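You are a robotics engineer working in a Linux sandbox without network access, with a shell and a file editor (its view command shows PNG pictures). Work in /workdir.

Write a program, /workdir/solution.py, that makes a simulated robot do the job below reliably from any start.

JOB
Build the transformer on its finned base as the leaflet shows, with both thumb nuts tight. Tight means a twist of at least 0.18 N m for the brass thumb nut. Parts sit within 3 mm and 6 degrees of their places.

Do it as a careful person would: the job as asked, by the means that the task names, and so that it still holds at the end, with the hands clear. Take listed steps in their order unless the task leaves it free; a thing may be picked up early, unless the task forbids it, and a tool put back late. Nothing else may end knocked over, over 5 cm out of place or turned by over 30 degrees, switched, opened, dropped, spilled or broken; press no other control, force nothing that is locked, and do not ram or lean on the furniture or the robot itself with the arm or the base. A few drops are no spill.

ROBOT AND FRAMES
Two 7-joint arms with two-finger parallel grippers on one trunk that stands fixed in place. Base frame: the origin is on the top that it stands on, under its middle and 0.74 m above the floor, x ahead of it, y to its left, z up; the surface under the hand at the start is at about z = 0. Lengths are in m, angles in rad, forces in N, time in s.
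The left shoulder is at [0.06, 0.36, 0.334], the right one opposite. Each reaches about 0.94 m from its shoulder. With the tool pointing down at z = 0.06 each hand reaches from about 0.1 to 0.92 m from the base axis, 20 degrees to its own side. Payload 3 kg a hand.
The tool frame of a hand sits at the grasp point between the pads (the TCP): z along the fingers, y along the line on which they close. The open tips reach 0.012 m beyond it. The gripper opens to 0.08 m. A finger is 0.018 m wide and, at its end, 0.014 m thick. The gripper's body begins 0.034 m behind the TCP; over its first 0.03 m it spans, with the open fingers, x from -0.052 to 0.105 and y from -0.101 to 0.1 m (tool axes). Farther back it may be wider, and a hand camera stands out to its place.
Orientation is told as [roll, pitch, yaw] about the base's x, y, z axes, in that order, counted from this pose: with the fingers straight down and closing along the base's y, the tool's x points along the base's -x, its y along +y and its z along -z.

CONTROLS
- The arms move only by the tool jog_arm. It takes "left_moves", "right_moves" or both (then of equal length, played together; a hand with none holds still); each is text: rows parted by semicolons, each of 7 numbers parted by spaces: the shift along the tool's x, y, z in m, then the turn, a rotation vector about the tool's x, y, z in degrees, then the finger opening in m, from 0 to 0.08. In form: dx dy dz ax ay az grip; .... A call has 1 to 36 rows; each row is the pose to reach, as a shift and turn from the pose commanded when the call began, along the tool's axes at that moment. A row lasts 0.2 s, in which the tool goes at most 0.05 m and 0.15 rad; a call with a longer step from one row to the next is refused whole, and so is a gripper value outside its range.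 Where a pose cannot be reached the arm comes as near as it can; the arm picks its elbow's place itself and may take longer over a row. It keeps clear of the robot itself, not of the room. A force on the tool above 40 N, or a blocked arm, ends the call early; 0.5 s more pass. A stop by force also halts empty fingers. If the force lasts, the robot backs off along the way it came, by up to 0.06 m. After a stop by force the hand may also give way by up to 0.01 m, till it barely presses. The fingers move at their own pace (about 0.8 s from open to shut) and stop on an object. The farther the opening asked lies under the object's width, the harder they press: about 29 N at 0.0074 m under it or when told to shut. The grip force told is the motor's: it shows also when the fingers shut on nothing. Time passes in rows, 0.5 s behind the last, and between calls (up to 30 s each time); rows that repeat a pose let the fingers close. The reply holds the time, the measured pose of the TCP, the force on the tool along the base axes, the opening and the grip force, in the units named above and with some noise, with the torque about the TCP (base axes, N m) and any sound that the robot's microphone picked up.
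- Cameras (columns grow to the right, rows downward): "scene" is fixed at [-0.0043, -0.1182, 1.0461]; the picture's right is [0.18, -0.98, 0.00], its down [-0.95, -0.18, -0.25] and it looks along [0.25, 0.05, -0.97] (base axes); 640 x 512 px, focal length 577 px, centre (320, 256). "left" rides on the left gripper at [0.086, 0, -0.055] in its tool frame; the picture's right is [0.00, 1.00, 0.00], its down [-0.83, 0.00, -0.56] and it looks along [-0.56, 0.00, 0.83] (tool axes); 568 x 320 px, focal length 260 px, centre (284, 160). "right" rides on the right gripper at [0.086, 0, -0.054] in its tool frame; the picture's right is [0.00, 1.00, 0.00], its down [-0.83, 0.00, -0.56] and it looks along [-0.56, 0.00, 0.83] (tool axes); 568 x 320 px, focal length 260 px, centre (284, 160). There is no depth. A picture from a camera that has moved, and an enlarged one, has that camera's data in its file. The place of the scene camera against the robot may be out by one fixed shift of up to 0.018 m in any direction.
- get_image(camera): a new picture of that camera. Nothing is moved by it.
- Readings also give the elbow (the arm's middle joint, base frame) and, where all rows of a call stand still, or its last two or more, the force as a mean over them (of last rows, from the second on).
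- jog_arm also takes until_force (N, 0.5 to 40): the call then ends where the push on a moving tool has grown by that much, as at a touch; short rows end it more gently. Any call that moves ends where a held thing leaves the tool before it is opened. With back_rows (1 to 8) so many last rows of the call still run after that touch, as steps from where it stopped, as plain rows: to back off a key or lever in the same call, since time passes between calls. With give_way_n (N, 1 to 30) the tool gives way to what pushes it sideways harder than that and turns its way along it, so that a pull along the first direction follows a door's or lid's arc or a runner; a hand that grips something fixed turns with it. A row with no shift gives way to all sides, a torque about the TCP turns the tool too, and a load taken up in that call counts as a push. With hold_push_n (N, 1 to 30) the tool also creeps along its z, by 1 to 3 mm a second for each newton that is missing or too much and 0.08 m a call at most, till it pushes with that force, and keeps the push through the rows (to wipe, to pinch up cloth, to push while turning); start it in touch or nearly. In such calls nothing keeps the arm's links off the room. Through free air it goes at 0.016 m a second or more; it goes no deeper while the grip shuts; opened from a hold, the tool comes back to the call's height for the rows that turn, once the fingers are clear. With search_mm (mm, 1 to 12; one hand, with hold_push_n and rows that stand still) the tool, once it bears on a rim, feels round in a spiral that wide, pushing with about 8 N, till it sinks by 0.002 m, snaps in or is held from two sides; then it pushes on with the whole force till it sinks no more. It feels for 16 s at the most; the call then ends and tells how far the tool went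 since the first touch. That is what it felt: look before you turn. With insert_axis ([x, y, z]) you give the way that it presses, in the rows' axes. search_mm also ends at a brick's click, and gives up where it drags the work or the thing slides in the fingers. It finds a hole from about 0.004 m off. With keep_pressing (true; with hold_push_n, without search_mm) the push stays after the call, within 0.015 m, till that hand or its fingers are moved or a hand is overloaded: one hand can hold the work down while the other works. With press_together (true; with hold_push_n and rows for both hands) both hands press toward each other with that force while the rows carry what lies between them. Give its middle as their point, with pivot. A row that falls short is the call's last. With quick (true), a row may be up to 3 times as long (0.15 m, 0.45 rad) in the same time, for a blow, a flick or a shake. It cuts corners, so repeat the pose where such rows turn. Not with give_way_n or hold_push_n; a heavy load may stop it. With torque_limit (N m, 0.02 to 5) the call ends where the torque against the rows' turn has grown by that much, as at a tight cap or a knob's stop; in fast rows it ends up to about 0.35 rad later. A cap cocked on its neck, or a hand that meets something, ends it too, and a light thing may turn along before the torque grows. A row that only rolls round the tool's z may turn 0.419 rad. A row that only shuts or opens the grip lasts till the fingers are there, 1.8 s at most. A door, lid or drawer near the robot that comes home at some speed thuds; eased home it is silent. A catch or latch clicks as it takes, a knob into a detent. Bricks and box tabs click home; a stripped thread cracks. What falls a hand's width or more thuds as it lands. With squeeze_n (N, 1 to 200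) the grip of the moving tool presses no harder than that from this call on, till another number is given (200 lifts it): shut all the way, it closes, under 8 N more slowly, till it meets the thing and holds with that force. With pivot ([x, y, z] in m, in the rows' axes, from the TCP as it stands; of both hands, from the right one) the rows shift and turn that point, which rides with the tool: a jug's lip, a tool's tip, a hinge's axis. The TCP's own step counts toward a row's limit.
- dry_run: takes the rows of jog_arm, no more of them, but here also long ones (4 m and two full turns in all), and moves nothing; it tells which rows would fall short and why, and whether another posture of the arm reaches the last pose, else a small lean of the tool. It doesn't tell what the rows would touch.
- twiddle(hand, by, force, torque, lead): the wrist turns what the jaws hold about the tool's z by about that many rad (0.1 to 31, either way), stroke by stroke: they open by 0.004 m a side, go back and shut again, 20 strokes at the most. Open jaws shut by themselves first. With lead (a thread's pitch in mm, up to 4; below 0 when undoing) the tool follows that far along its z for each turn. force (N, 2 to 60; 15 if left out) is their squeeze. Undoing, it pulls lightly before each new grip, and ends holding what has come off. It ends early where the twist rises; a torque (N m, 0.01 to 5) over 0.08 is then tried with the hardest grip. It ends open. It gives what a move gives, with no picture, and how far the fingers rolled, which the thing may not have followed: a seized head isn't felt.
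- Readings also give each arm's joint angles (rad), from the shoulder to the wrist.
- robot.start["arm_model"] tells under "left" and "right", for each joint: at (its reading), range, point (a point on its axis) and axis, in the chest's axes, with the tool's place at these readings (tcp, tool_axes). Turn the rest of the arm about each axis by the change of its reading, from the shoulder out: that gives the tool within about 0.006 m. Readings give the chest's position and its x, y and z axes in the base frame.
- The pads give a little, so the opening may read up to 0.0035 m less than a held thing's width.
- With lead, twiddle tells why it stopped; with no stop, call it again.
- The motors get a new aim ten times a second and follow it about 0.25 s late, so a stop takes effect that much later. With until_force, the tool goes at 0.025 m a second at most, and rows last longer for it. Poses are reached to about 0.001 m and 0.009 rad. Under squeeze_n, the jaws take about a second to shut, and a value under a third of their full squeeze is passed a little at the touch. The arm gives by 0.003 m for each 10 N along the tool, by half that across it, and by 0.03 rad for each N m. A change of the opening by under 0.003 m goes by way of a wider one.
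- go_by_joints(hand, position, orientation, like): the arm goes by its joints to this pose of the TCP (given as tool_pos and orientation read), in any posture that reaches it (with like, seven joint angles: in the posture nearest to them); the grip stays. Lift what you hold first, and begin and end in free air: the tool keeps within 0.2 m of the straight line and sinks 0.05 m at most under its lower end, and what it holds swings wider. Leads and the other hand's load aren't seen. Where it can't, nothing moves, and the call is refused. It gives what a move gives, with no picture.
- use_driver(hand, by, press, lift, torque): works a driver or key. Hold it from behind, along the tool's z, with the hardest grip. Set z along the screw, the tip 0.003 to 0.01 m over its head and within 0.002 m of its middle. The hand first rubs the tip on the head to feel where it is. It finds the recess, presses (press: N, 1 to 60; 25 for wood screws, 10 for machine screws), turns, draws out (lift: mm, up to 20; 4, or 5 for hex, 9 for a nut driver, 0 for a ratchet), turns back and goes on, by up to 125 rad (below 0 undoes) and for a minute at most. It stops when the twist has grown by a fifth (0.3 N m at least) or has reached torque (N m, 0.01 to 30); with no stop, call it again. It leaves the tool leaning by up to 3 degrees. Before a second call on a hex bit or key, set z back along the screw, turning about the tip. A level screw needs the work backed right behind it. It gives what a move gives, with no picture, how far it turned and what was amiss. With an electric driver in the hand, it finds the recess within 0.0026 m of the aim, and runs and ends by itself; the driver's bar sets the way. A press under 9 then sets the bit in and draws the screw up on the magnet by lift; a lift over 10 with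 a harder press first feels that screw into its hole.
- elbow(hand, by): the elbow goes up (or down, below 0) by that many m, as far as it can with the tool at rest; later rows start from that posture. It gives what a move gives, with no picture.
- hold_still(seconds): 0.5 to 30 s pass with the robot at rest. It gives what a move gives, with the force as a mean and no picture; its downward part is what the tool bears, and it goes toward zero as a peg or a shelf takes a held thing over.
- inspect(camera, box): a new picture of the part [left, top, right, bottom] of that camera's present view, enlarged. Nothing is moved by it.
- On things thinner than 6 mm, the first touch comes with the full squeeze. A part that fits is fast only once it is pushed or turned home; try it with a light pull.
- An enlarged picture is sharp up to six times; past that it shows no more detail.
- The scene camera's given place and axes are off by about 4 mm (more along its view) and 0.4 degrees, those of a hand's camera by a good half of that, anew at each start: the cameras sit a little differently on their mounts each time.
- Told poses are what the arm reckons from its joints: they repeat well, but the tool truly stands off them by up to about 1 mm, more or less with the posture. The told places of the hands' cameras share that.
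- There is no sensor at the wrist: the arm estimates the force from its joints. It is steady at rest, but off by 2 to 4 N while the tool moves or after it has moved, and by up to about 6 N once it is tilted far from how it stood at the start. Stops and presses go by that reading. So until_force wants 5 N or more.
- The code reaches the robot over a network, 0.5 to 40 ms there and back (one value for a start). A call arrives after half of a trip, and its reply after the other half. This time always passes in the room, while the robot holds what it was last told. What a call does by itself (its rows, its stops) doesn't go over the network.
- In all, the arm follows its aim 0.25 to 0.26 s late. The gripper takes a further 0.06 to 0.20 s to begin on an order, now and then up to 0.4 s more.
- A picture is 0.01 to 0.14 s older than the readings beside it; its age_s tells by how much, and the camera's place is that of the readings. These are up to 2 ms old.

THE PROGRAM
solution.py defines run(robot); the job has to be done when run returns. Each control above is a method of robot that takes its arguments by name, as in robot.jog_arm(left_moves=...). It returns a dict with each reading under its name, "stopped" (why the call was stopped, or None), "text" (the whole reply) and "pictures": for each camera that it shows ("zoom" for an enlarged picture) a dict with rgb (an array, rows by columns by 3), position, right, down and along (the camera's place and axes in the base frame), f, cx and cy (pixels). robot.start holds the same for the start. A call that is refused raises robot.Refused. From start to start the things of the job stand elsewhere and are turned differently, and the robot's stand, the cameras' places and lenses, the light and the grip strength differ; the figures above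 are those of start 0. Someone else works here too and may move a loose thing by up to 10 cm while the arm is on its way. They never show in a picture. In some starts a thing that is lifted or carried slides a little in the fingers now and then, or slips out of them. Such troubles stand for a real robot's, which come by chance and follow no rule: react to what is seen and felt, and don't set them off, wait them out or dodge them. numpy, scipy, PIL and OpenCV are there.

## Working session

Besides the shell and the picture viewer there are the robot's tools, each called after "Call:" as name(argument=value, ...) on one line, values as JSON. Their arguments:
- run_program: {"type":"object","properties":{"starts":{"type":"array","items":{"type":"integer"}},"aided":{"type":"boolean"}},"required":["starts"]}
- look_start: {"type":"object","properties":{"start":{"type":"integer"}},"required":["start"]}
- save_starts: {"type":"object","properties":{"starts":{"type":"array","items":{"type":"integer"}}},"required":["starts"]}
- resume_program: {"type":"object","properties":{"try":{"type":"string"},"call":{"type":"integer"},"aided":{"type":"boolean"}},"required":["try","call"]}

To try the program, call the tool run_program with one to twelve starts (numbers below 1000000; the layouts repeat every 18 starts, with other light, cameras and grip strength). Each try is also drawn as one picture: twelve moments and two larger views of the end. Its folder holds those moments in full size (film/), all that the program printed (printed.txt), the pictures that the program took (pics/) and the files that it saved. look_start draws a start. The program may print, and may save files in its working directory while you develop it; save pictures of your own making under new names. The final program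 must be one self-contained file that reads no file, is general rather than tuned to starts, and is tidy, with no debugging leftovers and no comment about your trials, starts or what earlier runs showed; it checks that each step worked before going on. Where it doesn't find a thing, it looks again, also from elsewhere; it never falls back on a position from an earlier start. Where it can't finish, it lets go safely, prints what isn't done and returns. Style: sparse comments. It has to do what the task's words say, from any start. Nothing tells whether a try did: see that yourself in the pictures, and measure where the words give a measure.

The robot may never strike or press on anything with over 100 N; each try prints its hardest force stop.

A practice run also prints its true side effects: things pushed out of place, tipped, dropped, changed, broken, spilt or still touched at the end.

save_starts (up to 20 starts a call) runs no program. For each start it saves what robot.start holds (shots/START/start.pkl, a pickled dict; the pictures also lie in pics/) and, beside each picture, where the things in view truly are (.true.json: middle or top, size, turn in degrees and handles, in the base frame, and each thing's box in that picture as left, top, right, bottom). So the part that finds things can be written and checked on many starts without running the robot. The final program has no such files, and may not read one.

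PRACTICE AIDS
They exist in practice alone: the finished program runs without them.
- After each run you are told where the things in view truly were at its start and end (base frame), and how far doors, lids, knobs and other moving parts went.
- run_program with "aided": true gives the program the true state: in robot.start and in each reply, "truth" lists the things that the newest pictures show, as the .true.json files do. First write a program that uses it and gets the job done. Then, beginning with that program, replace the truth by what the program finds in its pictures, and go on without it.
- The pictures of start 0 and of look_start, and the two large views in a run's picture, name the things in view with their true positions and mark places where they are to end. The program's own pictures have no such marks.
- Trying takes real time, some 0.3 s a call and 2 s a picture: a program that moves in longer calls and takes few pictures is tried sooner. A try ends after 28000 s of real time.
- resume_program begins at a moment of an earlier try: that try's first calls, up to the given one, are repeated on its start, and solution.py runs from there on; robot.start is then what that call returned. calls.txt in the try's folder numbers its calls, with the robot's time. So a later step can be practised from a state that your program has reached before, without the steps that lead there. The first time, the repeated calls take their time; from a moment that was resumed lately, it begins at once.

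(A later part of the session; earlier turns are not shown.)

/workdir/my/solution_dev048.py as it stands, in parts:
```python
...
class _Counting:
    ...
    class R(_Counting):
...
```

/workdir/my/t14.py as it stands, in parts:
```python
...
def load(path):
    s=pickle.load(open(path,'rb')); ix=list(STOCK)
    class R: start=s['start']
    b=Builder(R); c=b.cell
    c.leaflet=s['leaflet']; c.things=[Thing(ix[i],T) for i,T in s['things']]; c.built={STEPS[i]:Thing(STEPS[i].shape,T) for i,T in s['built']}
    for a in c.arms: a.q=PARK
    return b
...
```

View /workdir/runs/054_start223/film.png

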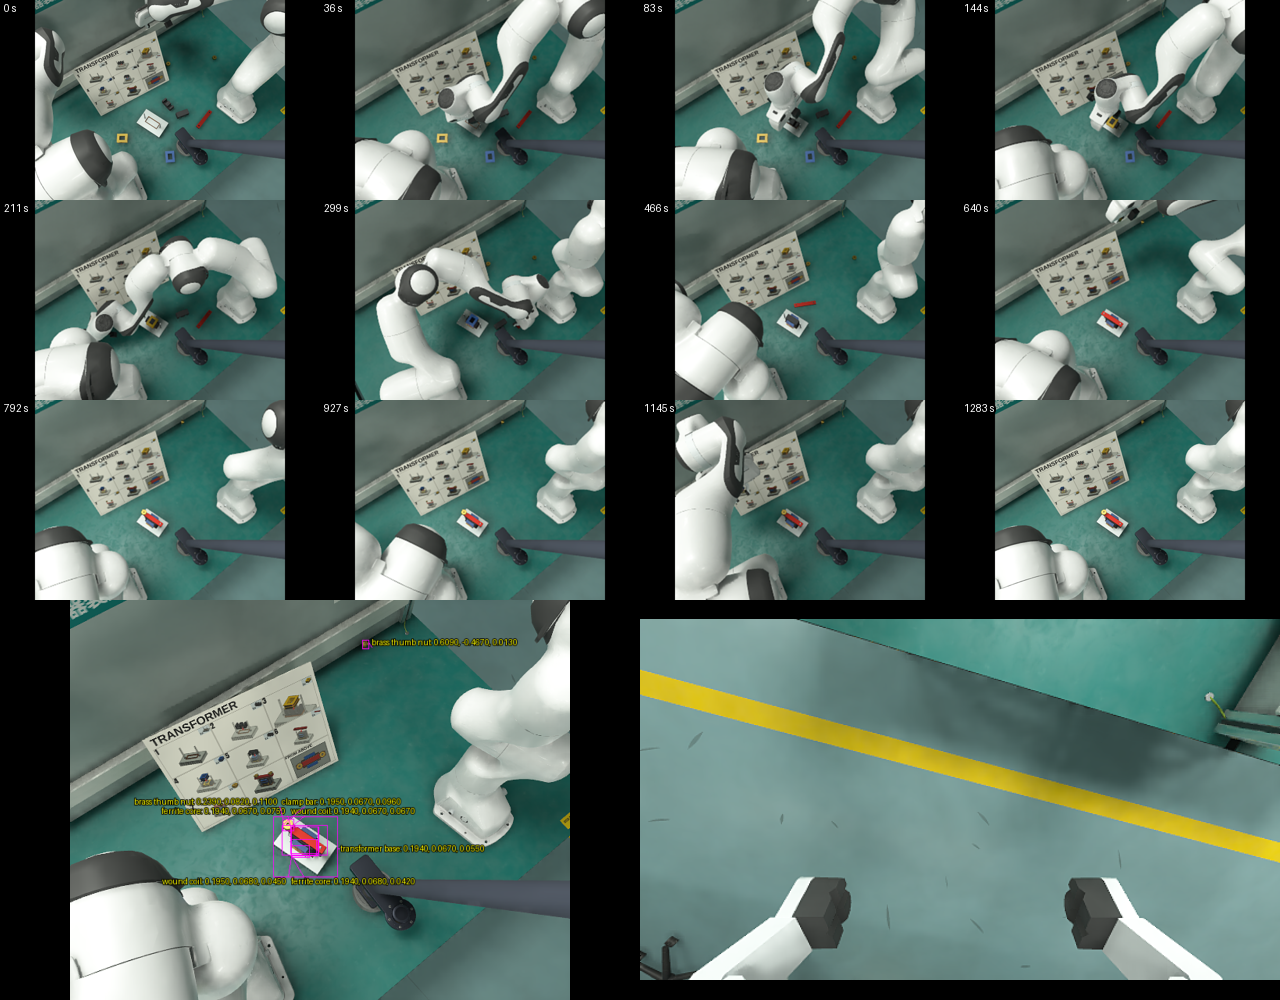

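```bash
cd /workdir && ls runs/054_start223 runs/054_start223/film; ls runs/054_start223/pics | wc -l; ls runs/054_start223/pics | tail -20; tail -30 runs/054_start223/calls.txt | cut -c1-200; cat src/f_plan.py
```

```text
runs/054_start223:
calls.txt
film
film.png
pics
printed.txt
solution.py

runs/054_start223/film:
00_0s.png
01_36s.png
02_83s.png
03_144s.png
04_211s.png
05_299s.png
06_466s.png
07_640s.png
08_792s.png
09_927s.png
10_1145s.png
11_1283s.png
748
983_right.json
983_right.png
984_zoom.json
984_zoom.png
985_zoom.json
985_zoom.png
987_right.json
987_right.png
989_right.json
989_right.png
990_zoom.json
990_zoom.png
991_zoom.json
991_zoom.png
996_left.json
996_left.png
997_zoom.json
997_zoom.png
999_left.json
999_left.png
954 1251.0 s go_by_joints
955 1253.0 s go_by_joints
956 1253.0 s get_image
957 1255.4 s go_by_joints
958 1257.0 s go_by_joints
959 1257.0 s get_image
960 1257.1 s inspect
961 1259.6 s go_by_joints
962 1262.1 s go_by_joints
963 1262.1 s get_image
964 1264.3 s go_by_joints
965 1265.8 s go_by_joints
966 1265.8 s get_image
967 1267.0 s go_by_joints
968 1267.0 s get_image
969 1269.1 s go_by_joints
970 1271.7 s go_by_joints
971 1274.0 s go_by_joints
972 1276.3 s go_by_joints
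973 1276.3 s get_image
974 1277.7 s go_by_joints
975 1277.7 s get_image
976 1277.7 s inspect
977 1277.9 s inspect
978 1278.9 s jog_arm
979 1278.9 s get_image
980 1279.0 s inspect
981 1279.1 s inspect
982 1281.5 s go_by_joints
983 1283.2 s go_by_joints


# ---------------------------------------------------------------- planning

class Step:
    """A part, its seat on the base, the height at which it first meets its guide, and the grasp that suits the seat."""

    def __init__(self, name, shape, bottom, entry, height, offset=0.0, pitch=0.0, x=0.0, rest=0):
        self.name, self.shape, self.entry = name, shape, entry
        self.seat = shift(x, 0, bottom) @ shape.rests[rest]
        self.seats = [self.seat @ S for S in shape.symmetries if S[2, 2] > 0]
        self.grasp = inv(self.seat) @ tool_pose((x - offset, 0, bottom + height), 0, pitch)
        self.high = STUD_TOP + .03 - bottom


TABLE_FRICTION = 0.7
SHARES = np.linspace(.1, 1, 10)[:, None]
COIL_SEAT, BAR_SEAT = PLATE_TOP + YOKE, PLATE_TOP + 2 * CORE_HEIGHT
STEPS = [Step('lower core', CORE, PLATE_TOP, .0067, .032, .002, -.21),
         Step('yellow coil', YELLOW, COIL_SEAT, .0226, .0145, .0135),
         Step('blue coil', BLUE, COIL_SEAT + .017, .0056, .023),
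         Step('upper core', CORE, PLATE_TOP + CORE_HEIGHT, .0214, .034, rest=1),
         Step('clamp bar', BAR, BAR_SEAT, .018, .0145),
         Step('first nut', NUT, BAR_SEAT + .01, .008, .015, x=STUDS[0]),
         Step('second nut', NUT, BAR_SEAT + .01, .008, .015, x=STUDS[1])]


def span(shape, G):
    return np.abs(G[:3, 1]) @ shape.size if not (shape.round and abs(G[2, 1]) < .5) else shape.size[0]


def back(T, distance):
    return T @ shift(z=-distance)


def tip_height(T, opening):
    return apply(T, SIGNS * [.009, opening / 2 + .012, .012])[:, 2].min()


def headroom(T, opening):
    """How far the hand is above the table; its body has to keep farther off than the fingertips."""
    balls = hand_balls(opening)
    return min(tip_height(T, opening), (apply(T, balls[:, :3])[:, 2] - balls[:, 3] - .003 * (balls[:, 2] < -.03)).min())


def side_grasps(thing):
    """Poses of the tool, in the thing's frame, that have the pads flat on two opposite faces, each with its awkwardness."""
    shape, R = thing.shape, thing.T[:3, :3]
    if not shape.round:
        lines = list(R.T)
    elif abs(R[2, 2]) > .99:
        lines = [R @ [np.cos(a), np.sin(a), 0] for a in np.arange(6) * PI / 6]
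    else:
        lines = [R[:, 2], unit(np.cross(R[:, 2], UP))]
    for y in [s * line for line in lines for s in (1, -1) if abs(line[2]) < .45]:
        z = unit(y[2] * y - UP)
        centre = pose(np.c_[np.cross(y, z), y, z], thing.middle)
        width = span(shape, inv(thing.T) @ centre)
        length, _, top = np.abs(apply(inv(centre) @ thing.T, shape.points)).max(0)
        offsets = [0, -.005, .005] + ([] if length < .018 else [.011 - length, length - .011])
        for offset in offsets if width < .067 else []:
            for pitch in (0, -.25, -.45, -.6, .3, .55, .75, .9, 1.05):
                T = centre @ shift(offset, 0, .01 - top) @ spin(y=pitch)
                rise = max(0, .0025 - headroom(T, width + .012))
                if tip_height(T, width) + rise < thing.corners[:, 2].max() - .006:
                    yield inv(thing.T) @ shift(z=rise) @ T, abs(offset) * 12 + abs(pitch) * .3 + rise * 25


def turns(step, thing):
    """Rotations that set the thing the way up that the step needs or, from upside down, halfway there."""
    ups = np.unique(np.round([(thing.T @ S)[:3, :3] @ step.seat[2, :3] for S in step.shape.symmetries], 5), axis=0)
    highest = ups[:, 2].max()
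    if highest < -.8:
        ups = [s * axis for axis in thing.T[:3, :2].T for s in (1, -1)]
    return [righting(up) for up in ups if up[2] > highest - .3]


def release_pose(thing, G, rotation):
    """How to let go of a thing so that it settles turned by a rotation: the cost, its pose then, and its pose at rest."""
    shape, angle = thing.shape, np.linalg.norm(rotation)
    leans = np.arange(0, 1.3, .05)
    poses = [shape.grounded(pose(turn(unit(rotation) * (angle - lean))) @ shift(*-thing.middle) @ thing.T) for lean in leans]
    heights = np.array([apply(T, shape.balance)[2] for T in poses])
    toppling = max(.1, leans[np.argmax(np.diff(heights, append=0) < 0)])
    options = []
    for lean, T in zip(leans[leans < min(.82 * toppling, angle) + .01], poses):
        drop = max(0, .002 - headroom(T @ G, span(shape, G) + .014))
        options.append(((.7 * lean + 35 * drop) / toppling + 10 * heights[0], lean, shift(z=drop) @ T))
    cost, _, T = min(options)
    return cost, T, poses[0]


class Grasp:
    """An arm, the tool's pose in a thing's frame, the opening, and how far behind it the approach begins."""

    def __init__(self, arm, thing, G, opening, run_up, merit):
        self.arm, self.thing, self.G, self.opening, self.run_up, self.merit = arm, thing, G, opening, run_up, merit
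        self.rest = thing.T     # where the thing settles, if it is let go in this grasp
        self.place = None       # the grasp as it is where the thing is to be laid down first
        self.slide = None       # how the thing is to be drawn over the table instead

    def path(self):
        T = self.thing.T @ self.G
        onward = [] if self.slide is None else [shift(*self.slide / 2) @ T, shift(*self.slide) @ T]
        return [back(T, self.run_up), back(T, self.run_up / 2), T, *onward]


def stays_clear(thing, shifts, boxes, gap):
    """Whether a thing that is shifted in some ways keeps a gap from all boxes, or at least the gap that it has."""
    points = apply(thing.T, np.vstack([thing.shape.points, thing.shape.edges[::5, :3]]))
    return box_distance(points + shifts[:, None], boxes).min() > min(gap, box_distance(points, boxes).min() - .001)


class Planner:
    def __init__(self, cell):
        self.cell, self.tried, self.least_ease = cell, [], 0.0

    def approach(self, arm, thing, G, opening, boxes):
        """The grasp with its run-up, if the hand can get there and has not failed there already."""
        T = thing.T @ G
        if any(who is arm and alike(T, other, .12) for who, other in self.tried):
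            return None
        gap, options = hand_gap(T, opening, boxes + POST, (0, .015, .03, .045)), []
        for run_up in (.14, .1, .06) if gap > .003 else ():
            backs = np.arange(run_up, .005, -.01)
            lifts = .006 * UP - np.outer(backs, T[:3, 2])
            if hand_gap(T, OPEN, boxes + POST, backs[:-5]) > .008 and (not opening or stays_clear(thing, lifts, boxes + POST, .002)):
                grasp = Grasp(arm, thing, G, opening, run_up, min(gap, .015) * 40 + run_up * 3)
                ease = arm.postures(grasp.path(), boxes)[1].max(initial=0)
                grasp.merit += ease
                options += [grasp] if ease > self.least_ease else []
                if ease > .4:
                    break
        return max(options, key=lambda grasp: grasp.merit, default=None)

    def try_grasp(self, arm, thing, G, boxes):
        T, width = thing.T @ G, span(thing.shape, G)
        wide, narrow = np.minimum(OPEN, width + np.array([.024, .012]))
        opening = wide if hand_gap(T, wide, boxes + POST) > .005 else narrow
        if headroom(T, narrow) < .0015 or hand_gap(T, opening, thing.shape.boxes(thing.T)) < .002:
            return None
        grasp = self.approach(arm, thing, G, opening, boxes)
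        if grasp:
            grasp.merit += (opening - width) * 10
        return grasp

    def seat_path(self, step, seat, in_hand):
        T = self.cell.base.T @ seat @ inv(in_hand)
        path = [shift(z=step.high) @ T, shift(z=step.high / 2) @ T, T]
        return path + [T @ spin(z=a) for a in np.arange(.5, 2.1, .5)] if step.shape.round else path

    def best_seat(self, arm, step, in_hand):
        """The best of the seat's equal turns for this arm, with its ease."""
        boxes = self.cell.furniture() + POST + [t.shape.hull(t.T) for t in self.cell.things if t.shape is not BASE]
        best = (None, 0)
        for seat in step.seats:
            path = self.seat_path(step, seat, in_hand)
            gap = min(hand_gap(T, .06, boxes) for T in path)
            ease = arm.postures(path, boxes)[1] if gap > .004 else []
            if len(ease) and ease.max() * min(gap / .02, 1) > best[1]:
                best = (seat, ease.max() * min(gap / .02, 1))
        return best

    def direct_grasps(self, step, thing, boxes, seat_ease):
        for S in step.shape.symmetries:
            G = S @ step.grasp
            if (thing.T @ S)[2, :3] @ step.seat[2, :3] > .65 and abs((thing.T @ G)[2, 1]) < .25:
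                for arm, ease in seat_ease.items():
                    grasp = self.try_grasp(arm, thing, G, boxes) if ease else None
                    if grasp:
                        grasp.merit += ease + .25 * arm.busy
                        yield grasp

    def room(self, thing, points):
        feet = [box(shift(*arm.kin.shoulder[:2]), (-.1, -.1, 0), (.1, .1, .3)) for arm in self.cell.arms]
        return box_distance(points, self.cell.obstacles(thing) + POST + feet) - np.linalg.norm(thing.shape.size) / 2

    def free_places(self, thing, *teams):
        """Level poses on open table: first those that are roomy, near, and handy for some arm of each team."""
        grid = np.array([(x, y, .01) for x in np.arange(.2, .5, .04) for y in np.arange(-.45, .46, .05)])
        room = self.room(thing, grid)
        merit = np.minimum(room, .08) * 6 - np.linalg.norm(grid - thing.middle, axis=1) * .3 - np.linalg.norm(grid - [.34, 0, 0], axis=1) * .5
        reach = {arm: np.linalg.norm((grid - arm.kin.shoulder)[:, :2], axis=1) for arm in self.cell.arms}
        merit -= 10 * np.maximum(.26 - np.minimum(*reach.values()), 0)
        for team in teams:
            merit -= 10 * np.min([np.maximum(np.abs(reach[arm] - .565) - .195, 0) for arm in team], 0)
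        best = [i for i in np.argsort(-merit) if room[i] > .015][:12]
        return [flat(*grid[i, :2], yaw) for i in best for yaw in np.arange(8) * PI / 4]

    def transfers(self, thing, rotations, boxes, count):
        """The best grasps with which the thing can be laid down turned, each with its poses when let go and at rest."""
        options = []
        for G, awkward in side_grasps(thing):
            cost, release, rest = min((release_pose(thing, G, r) for r in rotations), key=lambda o: o[0])
            if cost < 3.5:
                options.append((awkward + cost, G, release, rest))
        found = []
        for cost, G, release, rest in sorted(options, key=lambda o: o[0]):
            for grasp in filter(None, (self.try_grasp(arm, thing, G, boxes) for arm in self.cell.arms)):
                grasp.merit += .15 * grasp.arm.busy - 1.5 * cost
                found.append((grasp, release, rest))
            if len(found) >= count:
                break
        return sorted(found, key=lambda f: -f[0].merit)

    def prospect(self, step, thing, boxes, seat_ease):
        """The merit of the best way to go on with a thing that has been laid somewhere, or None."""
        rotations = turns(step, thing)
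        if np.linalg.norm(rotations[0]) < .1:
            onward = self.direct_grasps(step, thing, boxes, seat_ease)
        else:
            onward = [grasp for grasp, _, _ in self.transfers(thing, rotations, boxes, 1)]
        return max((grasp.merit for grasp in onward), default=None)

    def best_place(self, step, grasp, release, rest, boxes, seat_ease):
        shape, options = grasp.thing.shape, []
        for T in self.free_places(grasp.thing, [grasp.arm], [arm for arm in seat_ease if seat_ease[arm]]):
            there = self.try_grasp(grasp.arm, Thing(shape, T @ release), grasp.G, boxes)
            merit = there and self.prospect(step, Thing(shape, T @ rest), boxes, seat_ease)
            if merit is not None:
                there.merit, there.rest = there.merit + merit, T @ rest
                options.append(there)
            if len(options) > 4:
                break
        return max(options, key=lambda g: g.merit, default=None)

    def relay(self, step, thing, seat_ease):
        """A grasp for laying the thing down elsewhere, turned the right way up if that can be done."""
        boxes = self.cell.obstacles(thing)
        for rotations in (turns(step, thing), [np.zeros(3)]):
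            for grasp, release, rest in self.transfers(thing, rotations, boxes, 12)[:6]:
                grasp.place = self.best_place(step, grasp, release, rest, boxes, seat_ease)
                if grasp.place:
                    return grasp
        return None

    def touches(self, thing, boxes):
        """Poses in which the shut fingertips rest on the thing's top, the most upright ones that can be had."""
        top, found = thing.corners[:, 2].max(), []
        faces = [(T, half) for T, half in thing.shape.boxes(thing.T) if is_level(T) and apply(T, SIGNS * half)[:, 2].max() > top - .001]
        points = {tuple(p[:2].round(3)) for T, half in faces for p in apply(T, SIGNS * np.clip(half - .006, 0, .047))}
        for pitch in (0, -.25, .3, .55, .8):
            for x, y in sorted(points):
                for yaw in np.arange(12) * PI / 6:
                    T = tool_pose((x, y, top + .003), yaw, pitch) @ shift(.009 * np.sign(pitch), 0, -.012)
                    if headroom(T, 0) > .006:
                        found += filter(None, (self.approach(arm, thing, inv(thing.T) @ T, 0.0, boxes) for arm in self.cell.arms))
            if len(found) > 8:
                break
        return found

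    def slide_merit(self, grasp, slide):
        """A thing that is pressed too near its leading edge tips, and a tall one follows only lengthwise."""
        thing = grasp.thing
        pressed = apply(thing.T @ grasp.G, (0, 0, .012))
        bearing = (pressed + TABLE_FRICTION * pressed[2] * unit(slide)) * [1, 1, 0]
        T, half = thing.shape.hull(thing.T)
        outside = box_distance(bearing + .005 * UP, [(T, half - .005)]).clip(0)
        crosswise = np.abs(unit(slide) @ T[:3, :3])[half < T[2, 3] - .001].sum()
        return grasp.merit - 150 * outside - 3 * crosswise - 3 * np.linalg.norm(slide)

    def can_slide(self, grasp, slide, boxes):
        grasp.slide, T = slide, grasp.thing.T @ grasp.G
        sweep = [shift(*s) @ T for s in SHARES * slide] + [back(shift(*slide) @ T, d) for d in (.02, .04, .06)]
        return (min(hand_gap(P, 0, boxes + POST) for P in sweep) > .005
                and grasp.arm.postures(grasp.path() + sweep[-1:], boxes)[1].max(initial=0) > self.least_ease)

    def draw_out(self, step, thing, seat_ease):
        """A touch with a slide that brings a hemmed-in thing to where it can be grasped."""
        boxes = self.cell.obstacles(thing)
        edge = unit(min(thing.T[:3, :3].T, key=lambda axis: abs(axis[2])) * [1, 1, 0])
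        slides = np.array([d * turn(a * UP) @ edge for a in np.arange(16) * PI / 8 for d in (.04, .08, .13)])
        ends = thing.middle + slides
        gains = np.minimum(self.room(thing, ends), .04) * 3 - np.linalg.norm(ends - [.32, 0, 0], axis=1)
        ranked = np.argsort(np.linalg.norm(slides, axis=1) * .5 - gains)
        clear = [(slides[i], gains[i]) for i in ranked if stays_clear(thing, SHARES * slides[i], boxes + POST, .012)]
        touches, options = self.touches(thing, boxes), []
        for slide, gain in clear[:30]:
            touches.sort(key=lambda grasp: -self.slide_merit(grasp, slide))
            grasp = next((grasp for grasp in touches[:16] if self.can_slide(grasp, slide, boxes)), None)
            if grasp:
                there = Thing(thing.shape, shift(*slide) @ thing.T)
                onward = [*self.direct_grasps(step, there, boxes, seat_ease)] or [g for g, _, _ in self.transfers(there, [np.zeros(3)], boxes, 1)]
                options += [(g.merit + self.slide_merit(grasp, slide) + 6 * gain, grasp, slide) for g in onward[:1]]
        _, grasp, slide = max(options, key=lambda option: option[0], default=(0, None, None))
        if grasp:
            grasp.slide = slide
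        return grasp

    def spare_place(self, arm):
        """Where the held thing can be laid down the way up that it was taken."""
        thing = arm.load
        rest = thing.shape.grounded(shift(*-thing.middle) @ thing.T)
        for self.least_ease, drop in product((.7, .15, 0.0), (0, .005, .015)):
            for T in self.free_places(thing, [arm]):
                place = self.try_grasp(arm, Thing(thing.shape, shift(z=drop) @ T @ rest), inv(arm.in_hand), self.cell.obstacles())
                if place:
                    place.rest = T @ rest
                    return place
        raise Trouble(f'no room to lay the {thing.shape.name} down')

    def plan(self, step):
        """The next grasp for a step, or None. Going by way of another place is better than straining the arm."""
        cell = self.cell
        seat_ease = {arm: self.best_seat(arm, step, inv(step.grasp))[1] for arm in cell.arms}
        if not any(seat_ease.values()):
            raise Trouble('its seat is out of reach')
        things = sorted(cell.known(step.shape), key=lambda thing: np.linalg.norm(turns(step, thing)[0]) + len(turns(step, thing)) // 4)
        for self.least_ease in (.4, .15, 0.0):
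            direct = [grasp for thing in things for grasp in self.direct_grasps(step, thing, cell.obstacles(thing), seat_ease)]
            if direct:
                return max(direct, key=lambda grasp: grasp.merit)
            for way in (self.relay, self.draw_out)[:1 + (self.least_ease < .3)]:
                for thing in things:
                    grasp = way(step, thing, seat_ease)
                    if grasp:
                        return grasp
        self.tried.clear()
        return None
```

```bash
cd /workdir && cat src/e_cell.py && cat > my/t60.py <<'EOF'
import json,glob,sys,numpy as np
from PIL import Image, ImageDraw
run=sys.argv[1]; p=np.array(list(map(float,sys.argv[2:5]))); 
out=[]
for j in sorted(glob.glob(run+'/pics/*.json')):
    d=json.load(open(j))
    n=int(j.split('/')[-1][:3])
    if n<int(sys.argv[5]): continue
    try:
        pos=np.array(d['position']); R=np.array([d['right'],d['down'],d['along']])
    except Exception as e:
        print(d); break
    q=R@(p-pos)
    if q[2]<=0: continue
    im=Image.open(j[:-5]+'.png')
    u=d['cx']+d['f']*q[0]/q[2]; v=d['cy']+d['f']*q[1]/q[2]
    if 0<u<im.width and 0<v<im.height: out.append((j,round(q[2],3),int(u),int(v),round(d['f']/q[2])))
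for o in out: print(o)
EOF
python3 my/t60.py runs/054_start223 0.609 -0.467 0.013 600 | head -50
```

```text
# ---------------------------------------------------------------- what is known of the work place

STOCK = {BASE: 1, YELLOW: 1, BLUE: 1, BAR: 1, CORE: 2, NUT: 2}
# side, the camera's x, y and z, the tool's yaw and pitch
STATIONS = [('left', .25, .2, .48, 0, .25), ('left', .27, .2, .48, 0, .7), ('right', .27, -.2, .48, 0, .7),
            ('right', .27, -.22, .48, 0, .25), ('right', .22, -.05, .42, .6, .9), ('right', .3, -.5, .45, -.5, .75),
            ('right', .45, -.4, .45, .4, .35), ('left', .22, .08, .42, -.6, .9), ('left', .3, .5, .45, .5, .75),
            ('left', .45, .5, .45, -.4, .35), ('left', .35, 0, .45, -1.2, .6)]

# A fit can settle on edges that run beside the right ones, so a poor one is begun again from these shifts.
SIDESTEPS = [(.0015 * np.cos(a), .0015 * np.sin(a)) for a in np.arange(6) * PI / 3]


class Thing:
    def __init__(self, shape, T):
        self.shape, self.T = shape, T

    @property
    def middle(self):
        return apply(self.T, self.shape.middle)

    @property
    def corners(self):
        return apply(self.T, self.shape.corners)


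def camera_pose(point, distance, yaw, pitch):
    """The tool's pose that has its camera look at a point from a distance."""
    T = tool_pose((0, 0, 0), yaw, pitch)
    return shift(*(point - apply(T, CAMERA_AT + distance * CAMERA_AXES[:, 2]))) @ T


def hand_gap(T, opening, boxes, backs=(0,)):
    """The least room round the hand at some distances behind a pose."""
    balls = hand_balls(opening)
    return (box_distance(apply(T, balls[:, :3]) - np.outer(backs, T[:3, 2])[:, None], boxes) - balls[:, 3]).min()


class Cell:
    def __init__(self, robot):
        self.robot = robot
        self.lens = {side: (*picture['rgb'].shape[1::-1], picture['f']) for side, picture in robot.start['pictures'].items()}
        self.arms = [Arm(self, side) for side in ('left', 'right')]
        self.leaflet, self.wall, self.things, self.built = None, None, [], {}
        self.stock, self.heading = STOCK, EYE[:3, 0]

    def known(self, shape):
        return [thing for thing in self.things if thing.shape is shape]

    def missing(self, shape):
        others = [*self.built.values(), *(arm.load for arm in self.arms if arm.load)]
        return self.stock[shape] - sum(thing.shape is shape for thing in self.things + others)

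    @property
    def base(self):
        return self.known(BASE)[0]

    def standing(self, without=None):
        bases = [base for base in self.known(BASE) if base is not without]
        stack = [Thing(part.shape, base.T @ part.T) for base in bases for part in self.built.values() if part is not without]
        return [thing for thing in self.things if thing is not without] + stack

    def riders(self, shape):
        return [b for part in self.built.values() for b in part.shape.boxes(part.T)] if shape is BASE else []

    def furniture(self):
        if self.leaflet is None:
            return [box(EYE, (.33, -.35, 0), (1, .55, LEAFLET_HEIGHT)), box(EYE, (.6, -2, 0), (2, 2, 2))]
        panel = [box(shift(self.wall), (-x, -2, z), (2, 2, 2)) for x, z in ((.006, -1), (DUCT_DEPTH, DUCT_BOTTOM))]
        return leaflet_boxes(self.leaflet) + panel

    def obstacles(self, without=None):
        return self.furniture() + [b for thing in self.standing(without)
                                   for b in (BASE.boxes(thing.T) if thing.shape is BASE else [thing.shape.hull(thing.T)])]

    def screens(self, without=None):
        return POST + [b for thing in self.standing(without) for b in thing.shape.boxes(thing.T)]

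    # ---- looking

    def look(self, arm, points=None):
        view = arm.view(points)
        view.load = [] if arm.load is None else arm.load.shape.boxes(view.holder @ arm.in_hand)
        boxes = POST_FOOT + view.load + ([] if self.leaflet is None else leaflet_boxes(self.leaflet))
        boxes += [box(shift(*a.kin.shoulder[:2]), (-.15, -.098, 0), (.05, .098, .02)) for a in self.arms]
        balls = [a.kin.balls(a.q, NOTHING if a is arm else a.carried()) for a in self.arms]
        view.hidden = hidden_mask(view, boxes, (np.vstack([c[0] for c, _ in balls]), np.concatenate([r for _, r in balls])))
        view.colours = colour_masks(view)
        return view

    def observe(self, arm, view=None):
        """Forgets things that are no longer where they were, and looks for those that are missing."""
        view = self.look(arm) if view is None else view
        for thing in list(self.things):
            own = thing.shape.boxes(thing.T)[:1 if thing.shape is BASE else None]
            shown = (draw(np.zeros(view.hidden.shape, np.uint8), view, own) > 0) & ~view.hidden
            area = np.prod(np.sort(thing.shape.size)[:2]) * view.pixels_per_m(thing.middle) ** 2
            if view.inside(view.project(thing.middle)) and shown.sum() > .3 * area and view.colours['any'][shown].mean() < .45:
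                self.things.remove(thing)
        for shape in STOCK:
            for spot in spots(view, shape, self.explained(view))[:4] if self.missing(shape) > 0 else []:
                if self.missing(shape) > 0:
                    close = self.look(arm, spot + SIGNS * (.015 + shape.size.max() / 2))
                    close.hidden |= self.explained(close)
                    T = recognise(close, shape, spot, self.screens() + close.load, self.riders(shape))
                    if T is not None and box_distance(apply(T, shape.middle), self.obstacles() + POST) > .003:
                        self.things.append(Thing(shape, T))
                        self.put(self.things[-1], shape.grounded(T))

    def put(self, thing, T):
        """Notes a thing's pose. The base looks the same both ways round, so it keeps the heading that it had."""
        if thing.shape is BASE:
            thing.T = level(BASE, T) @ spin(z=PI * (T[:3, 0] @ self.heading < 0))
            self.heading = thing.T[:3, 0]
        else:
            thing.T = thing.shape.grounded(level(thing.shape, T))

    def explained(self, view, without=None):
        boxes = [(T, half + .002) for thing in self.standing(without) for T, half in thing.shape.boxes(thing.T)]
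        return draw(np.zeros(view.hidden.shape, np.uint8), view, boxes) > 0

    def stations(self):
        """Takes a hand's camera to one viewpoint after another, beginning with the arm that is at work."""
        arms = {arm.side: arm for arm in self.arms}
        first = STATIONS[:4] if self.leaflet is None else sorted(STATIONS[:4], key=lambda s: not arms[s[0]].busy)
        for side, x, y, z, yaw, pitch in first + STATIONS[4:] + STATIONS[:4]:
            if arms[side].gets_to(camera_pose(np.array([x, y, z]), 0, yaw, pitch)):
                yield arms[side]

    def explore(self, stations):
        """Finds the leaflet and the back panel, which the arms have to keep off."""
        ahead, views = [self.look(arm) for arm in self.arms], []
        for arm in stations:
            views.append(self.look(arm))
            self.leaflet = find_leaflet(views)
            if self.leaflet is not None:
                self.wall = find_wall(ahead + views, self.leaflet)
                return self.observe(arm)
        raise Trouble('the leaflet was not found')

    def survey(self, wanted=tuple(STOCK), spare=0):
        """Looks round till all things of some kinds are known, and a spare one if something else may have been taken for one."""
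        self.stock = {shape: count + spare * (shape in wanted) for shape, count in STOCK.items()}
        stations = self.stations()
        if self.leaflet is None:
            self.explore(stations)
        while any(self.missing(shape) > 0 for shape in wanted) and (arm := next(stations, None)):
            self.observe(arm)

    def refit(self, arm, thing, view=None, reach=.004, changes=(EYE,)):
        """Measures a known thing anew, which may have moved in one of some ways; one that has gone is looked for."""
        view = self.look(arm, thing.corners) if view is None else view

        def better(best, guesses, enough):
            for guess in map(thing.shape.grounded, guesses):
                if best[1] < enough:
                    other = fit([view], thing.shape, guess, lying(guess), self.screens(thing) + view.load, reach, self.riders(thing.shape))
                    best = max(best, other[:2], key=lambda f: f[1])
            return best

        T, share = better((thing.T, 0), [thing.T @ change for change in changes], .75)
        T, share = better((T, share), [shift(*step) @ T for step in SIDESTEPS], .85)
        if share < .5:
            self.things.remove(thing)
            self.observe(arm)
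            raise Trouble(f'the {thing.shape.name} is not where it was')
        self.put(thing, T)

    def identify(self, arm, thing):
        """Makes sure from close by that a thing lies the way that it was thought to."""
        view = self.look(arm, thing.middle + SIGNS * (.015 + thing.shape.size.max() / 2))
        view.hidden |= self.explained(view, thing)
        T = recognise(view, thing.shape, thing.middle, self.screens(thing))
        if T is not None and not same_pose(thing.shape, T, thing.T, .01, .15):
            self.put(thing, thing.shape.grounded(T))
            return False
        changes = [EYE] if T is None else [EYE, inv(thing.T) @ nearest_turn(thing.shape, T, thing.T)]
        self.refit(arm, thing, view, .008, changes)
        return True

    def face_base(self, arm, yaw, pitch, aside=0.0):
        """Turns the hand's camera on the base from about some side, if the arm can do that."""
        heading = np.arctan2(*(self.base.middle - arm.kin.shoulder)[1::-1])
        for lean, spare in product((0, .35, -.35), (0, -.3, .3, -.6, .6)):
            T = camera_pose(apply(self.base.T, (0, 0, PLATE_TOP)), .24, heading / 2 + yaw + spare, pitch + lean) @ shift(y=aside)
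            if hand_gap(T, OPEN, self.obstacles()) > .025 and arm.gets_to(T):
                return True
        return False

    def calibrate(self, arm):
        """Finds how the hand's camera sits on its mount, from several views of the base."""
        base = self.base
        sides = ((-1.6, 0, .05), (-.8, .5, -.07), (0, 0, 0), (.8, .5, .07), (1.6, 0, -.05))
        views = [self.look(arm, base.corners + SIGNS * .015) for side in sides if self.face_base(arm, *side)]
        screens, riders, mount = self.screens(base), self.riders(BASE), arm.mount
        seen = (recognise(view, BASE, apply(base.T, (0, 0, PLATE_TOP)), screens, riders) for view in views[::-1])
        T = next((T for T in seen if T is not None), None) if len(views) > 2 else None
        for reach in (.01, .003, .003) if T is not None else ():
            T, share, change = fit(views, BASE, T, block_diag(lying(T), play(.003, .006)), screens, reach, riders)
            mount = mount @ change
            for view in views:
                view.camera = view.holder @ mount
        if T is None or share < .6:
            self.things.remove(base)
            raise Trouble('the base was not made out')
        arm.mount, arm.calibrated = mount, True
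        self.put(base, T)
('runs/054_start223/pics/600_right.json', np.float64(0.555), 169, 235, 468)
('runs/054_start223/pics/645_right.json', np.float64(0.555), 168, 235, 468)
('runs/054_start223/pics/650_right.json', np.float64(0.555), 168, 234, 468)
('runs/054_start223/pics/657_right.json', np.float64(0.556), 169, 235, 468)
('runs/054_start223/pics/702_right.json', np.float64(0.555), 168, 235, 468)
('runs/054_start223/pics/707_right.json', np.float64(0.555), 168, 235, 468)
('runs/054_start223/pics/713_right.json', np.float64(0.555), 169, 235, 468)
('runs/054_start223/pics/759_right.json', np.float64(0.556), 169, 236, 468)
('runs/054_start223/pics/762_right.json', np.float64(0.556), 169, 235, 468)
('runs/054_start223/pics/769_right.json', np.float64(0.555), 168, 235, 468)
('runs/054_start223/pics/814_right.json', np.float64(0.554), 168, 234, 469)
('runs/054_start223/pics/818_right.json', np.float64(0.554), 168, 234, 469)
('runs/054_start223/pics/824_right.json', np.float64(0.555), 168, 235, 468)
('runs/054_start223/pics/870_right.json', np.float64(0.555), 168, 235, 468)
('runs/054_start223/pics/874_right.json', np.float64(0.556), 168, 235, 468)
('runs/054_start223/pics/880_right.json', np.float64(0.555), 168, 234, 468)
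('runs/054_start223/pics/925_right.json', np.float64(0.554), 167, 234, 469)
('runs/054_start223/pics/928_right.json', np.float64(0.554), 167, 234, 469)
('runs/054_start223/pics/933_right.json', np.float64(0.555), 168, 236, 468)
('runs/054_start223/pics/979_right.json', np.float64(0.554), 168, 236, 469)
('runs/054_start223/pics/983_right.json', np.float64(0.554), 168, 236, 469)
('runs/054_start223/pics/989_right.json', np.float64(0.555), 168, 236, 469)
```

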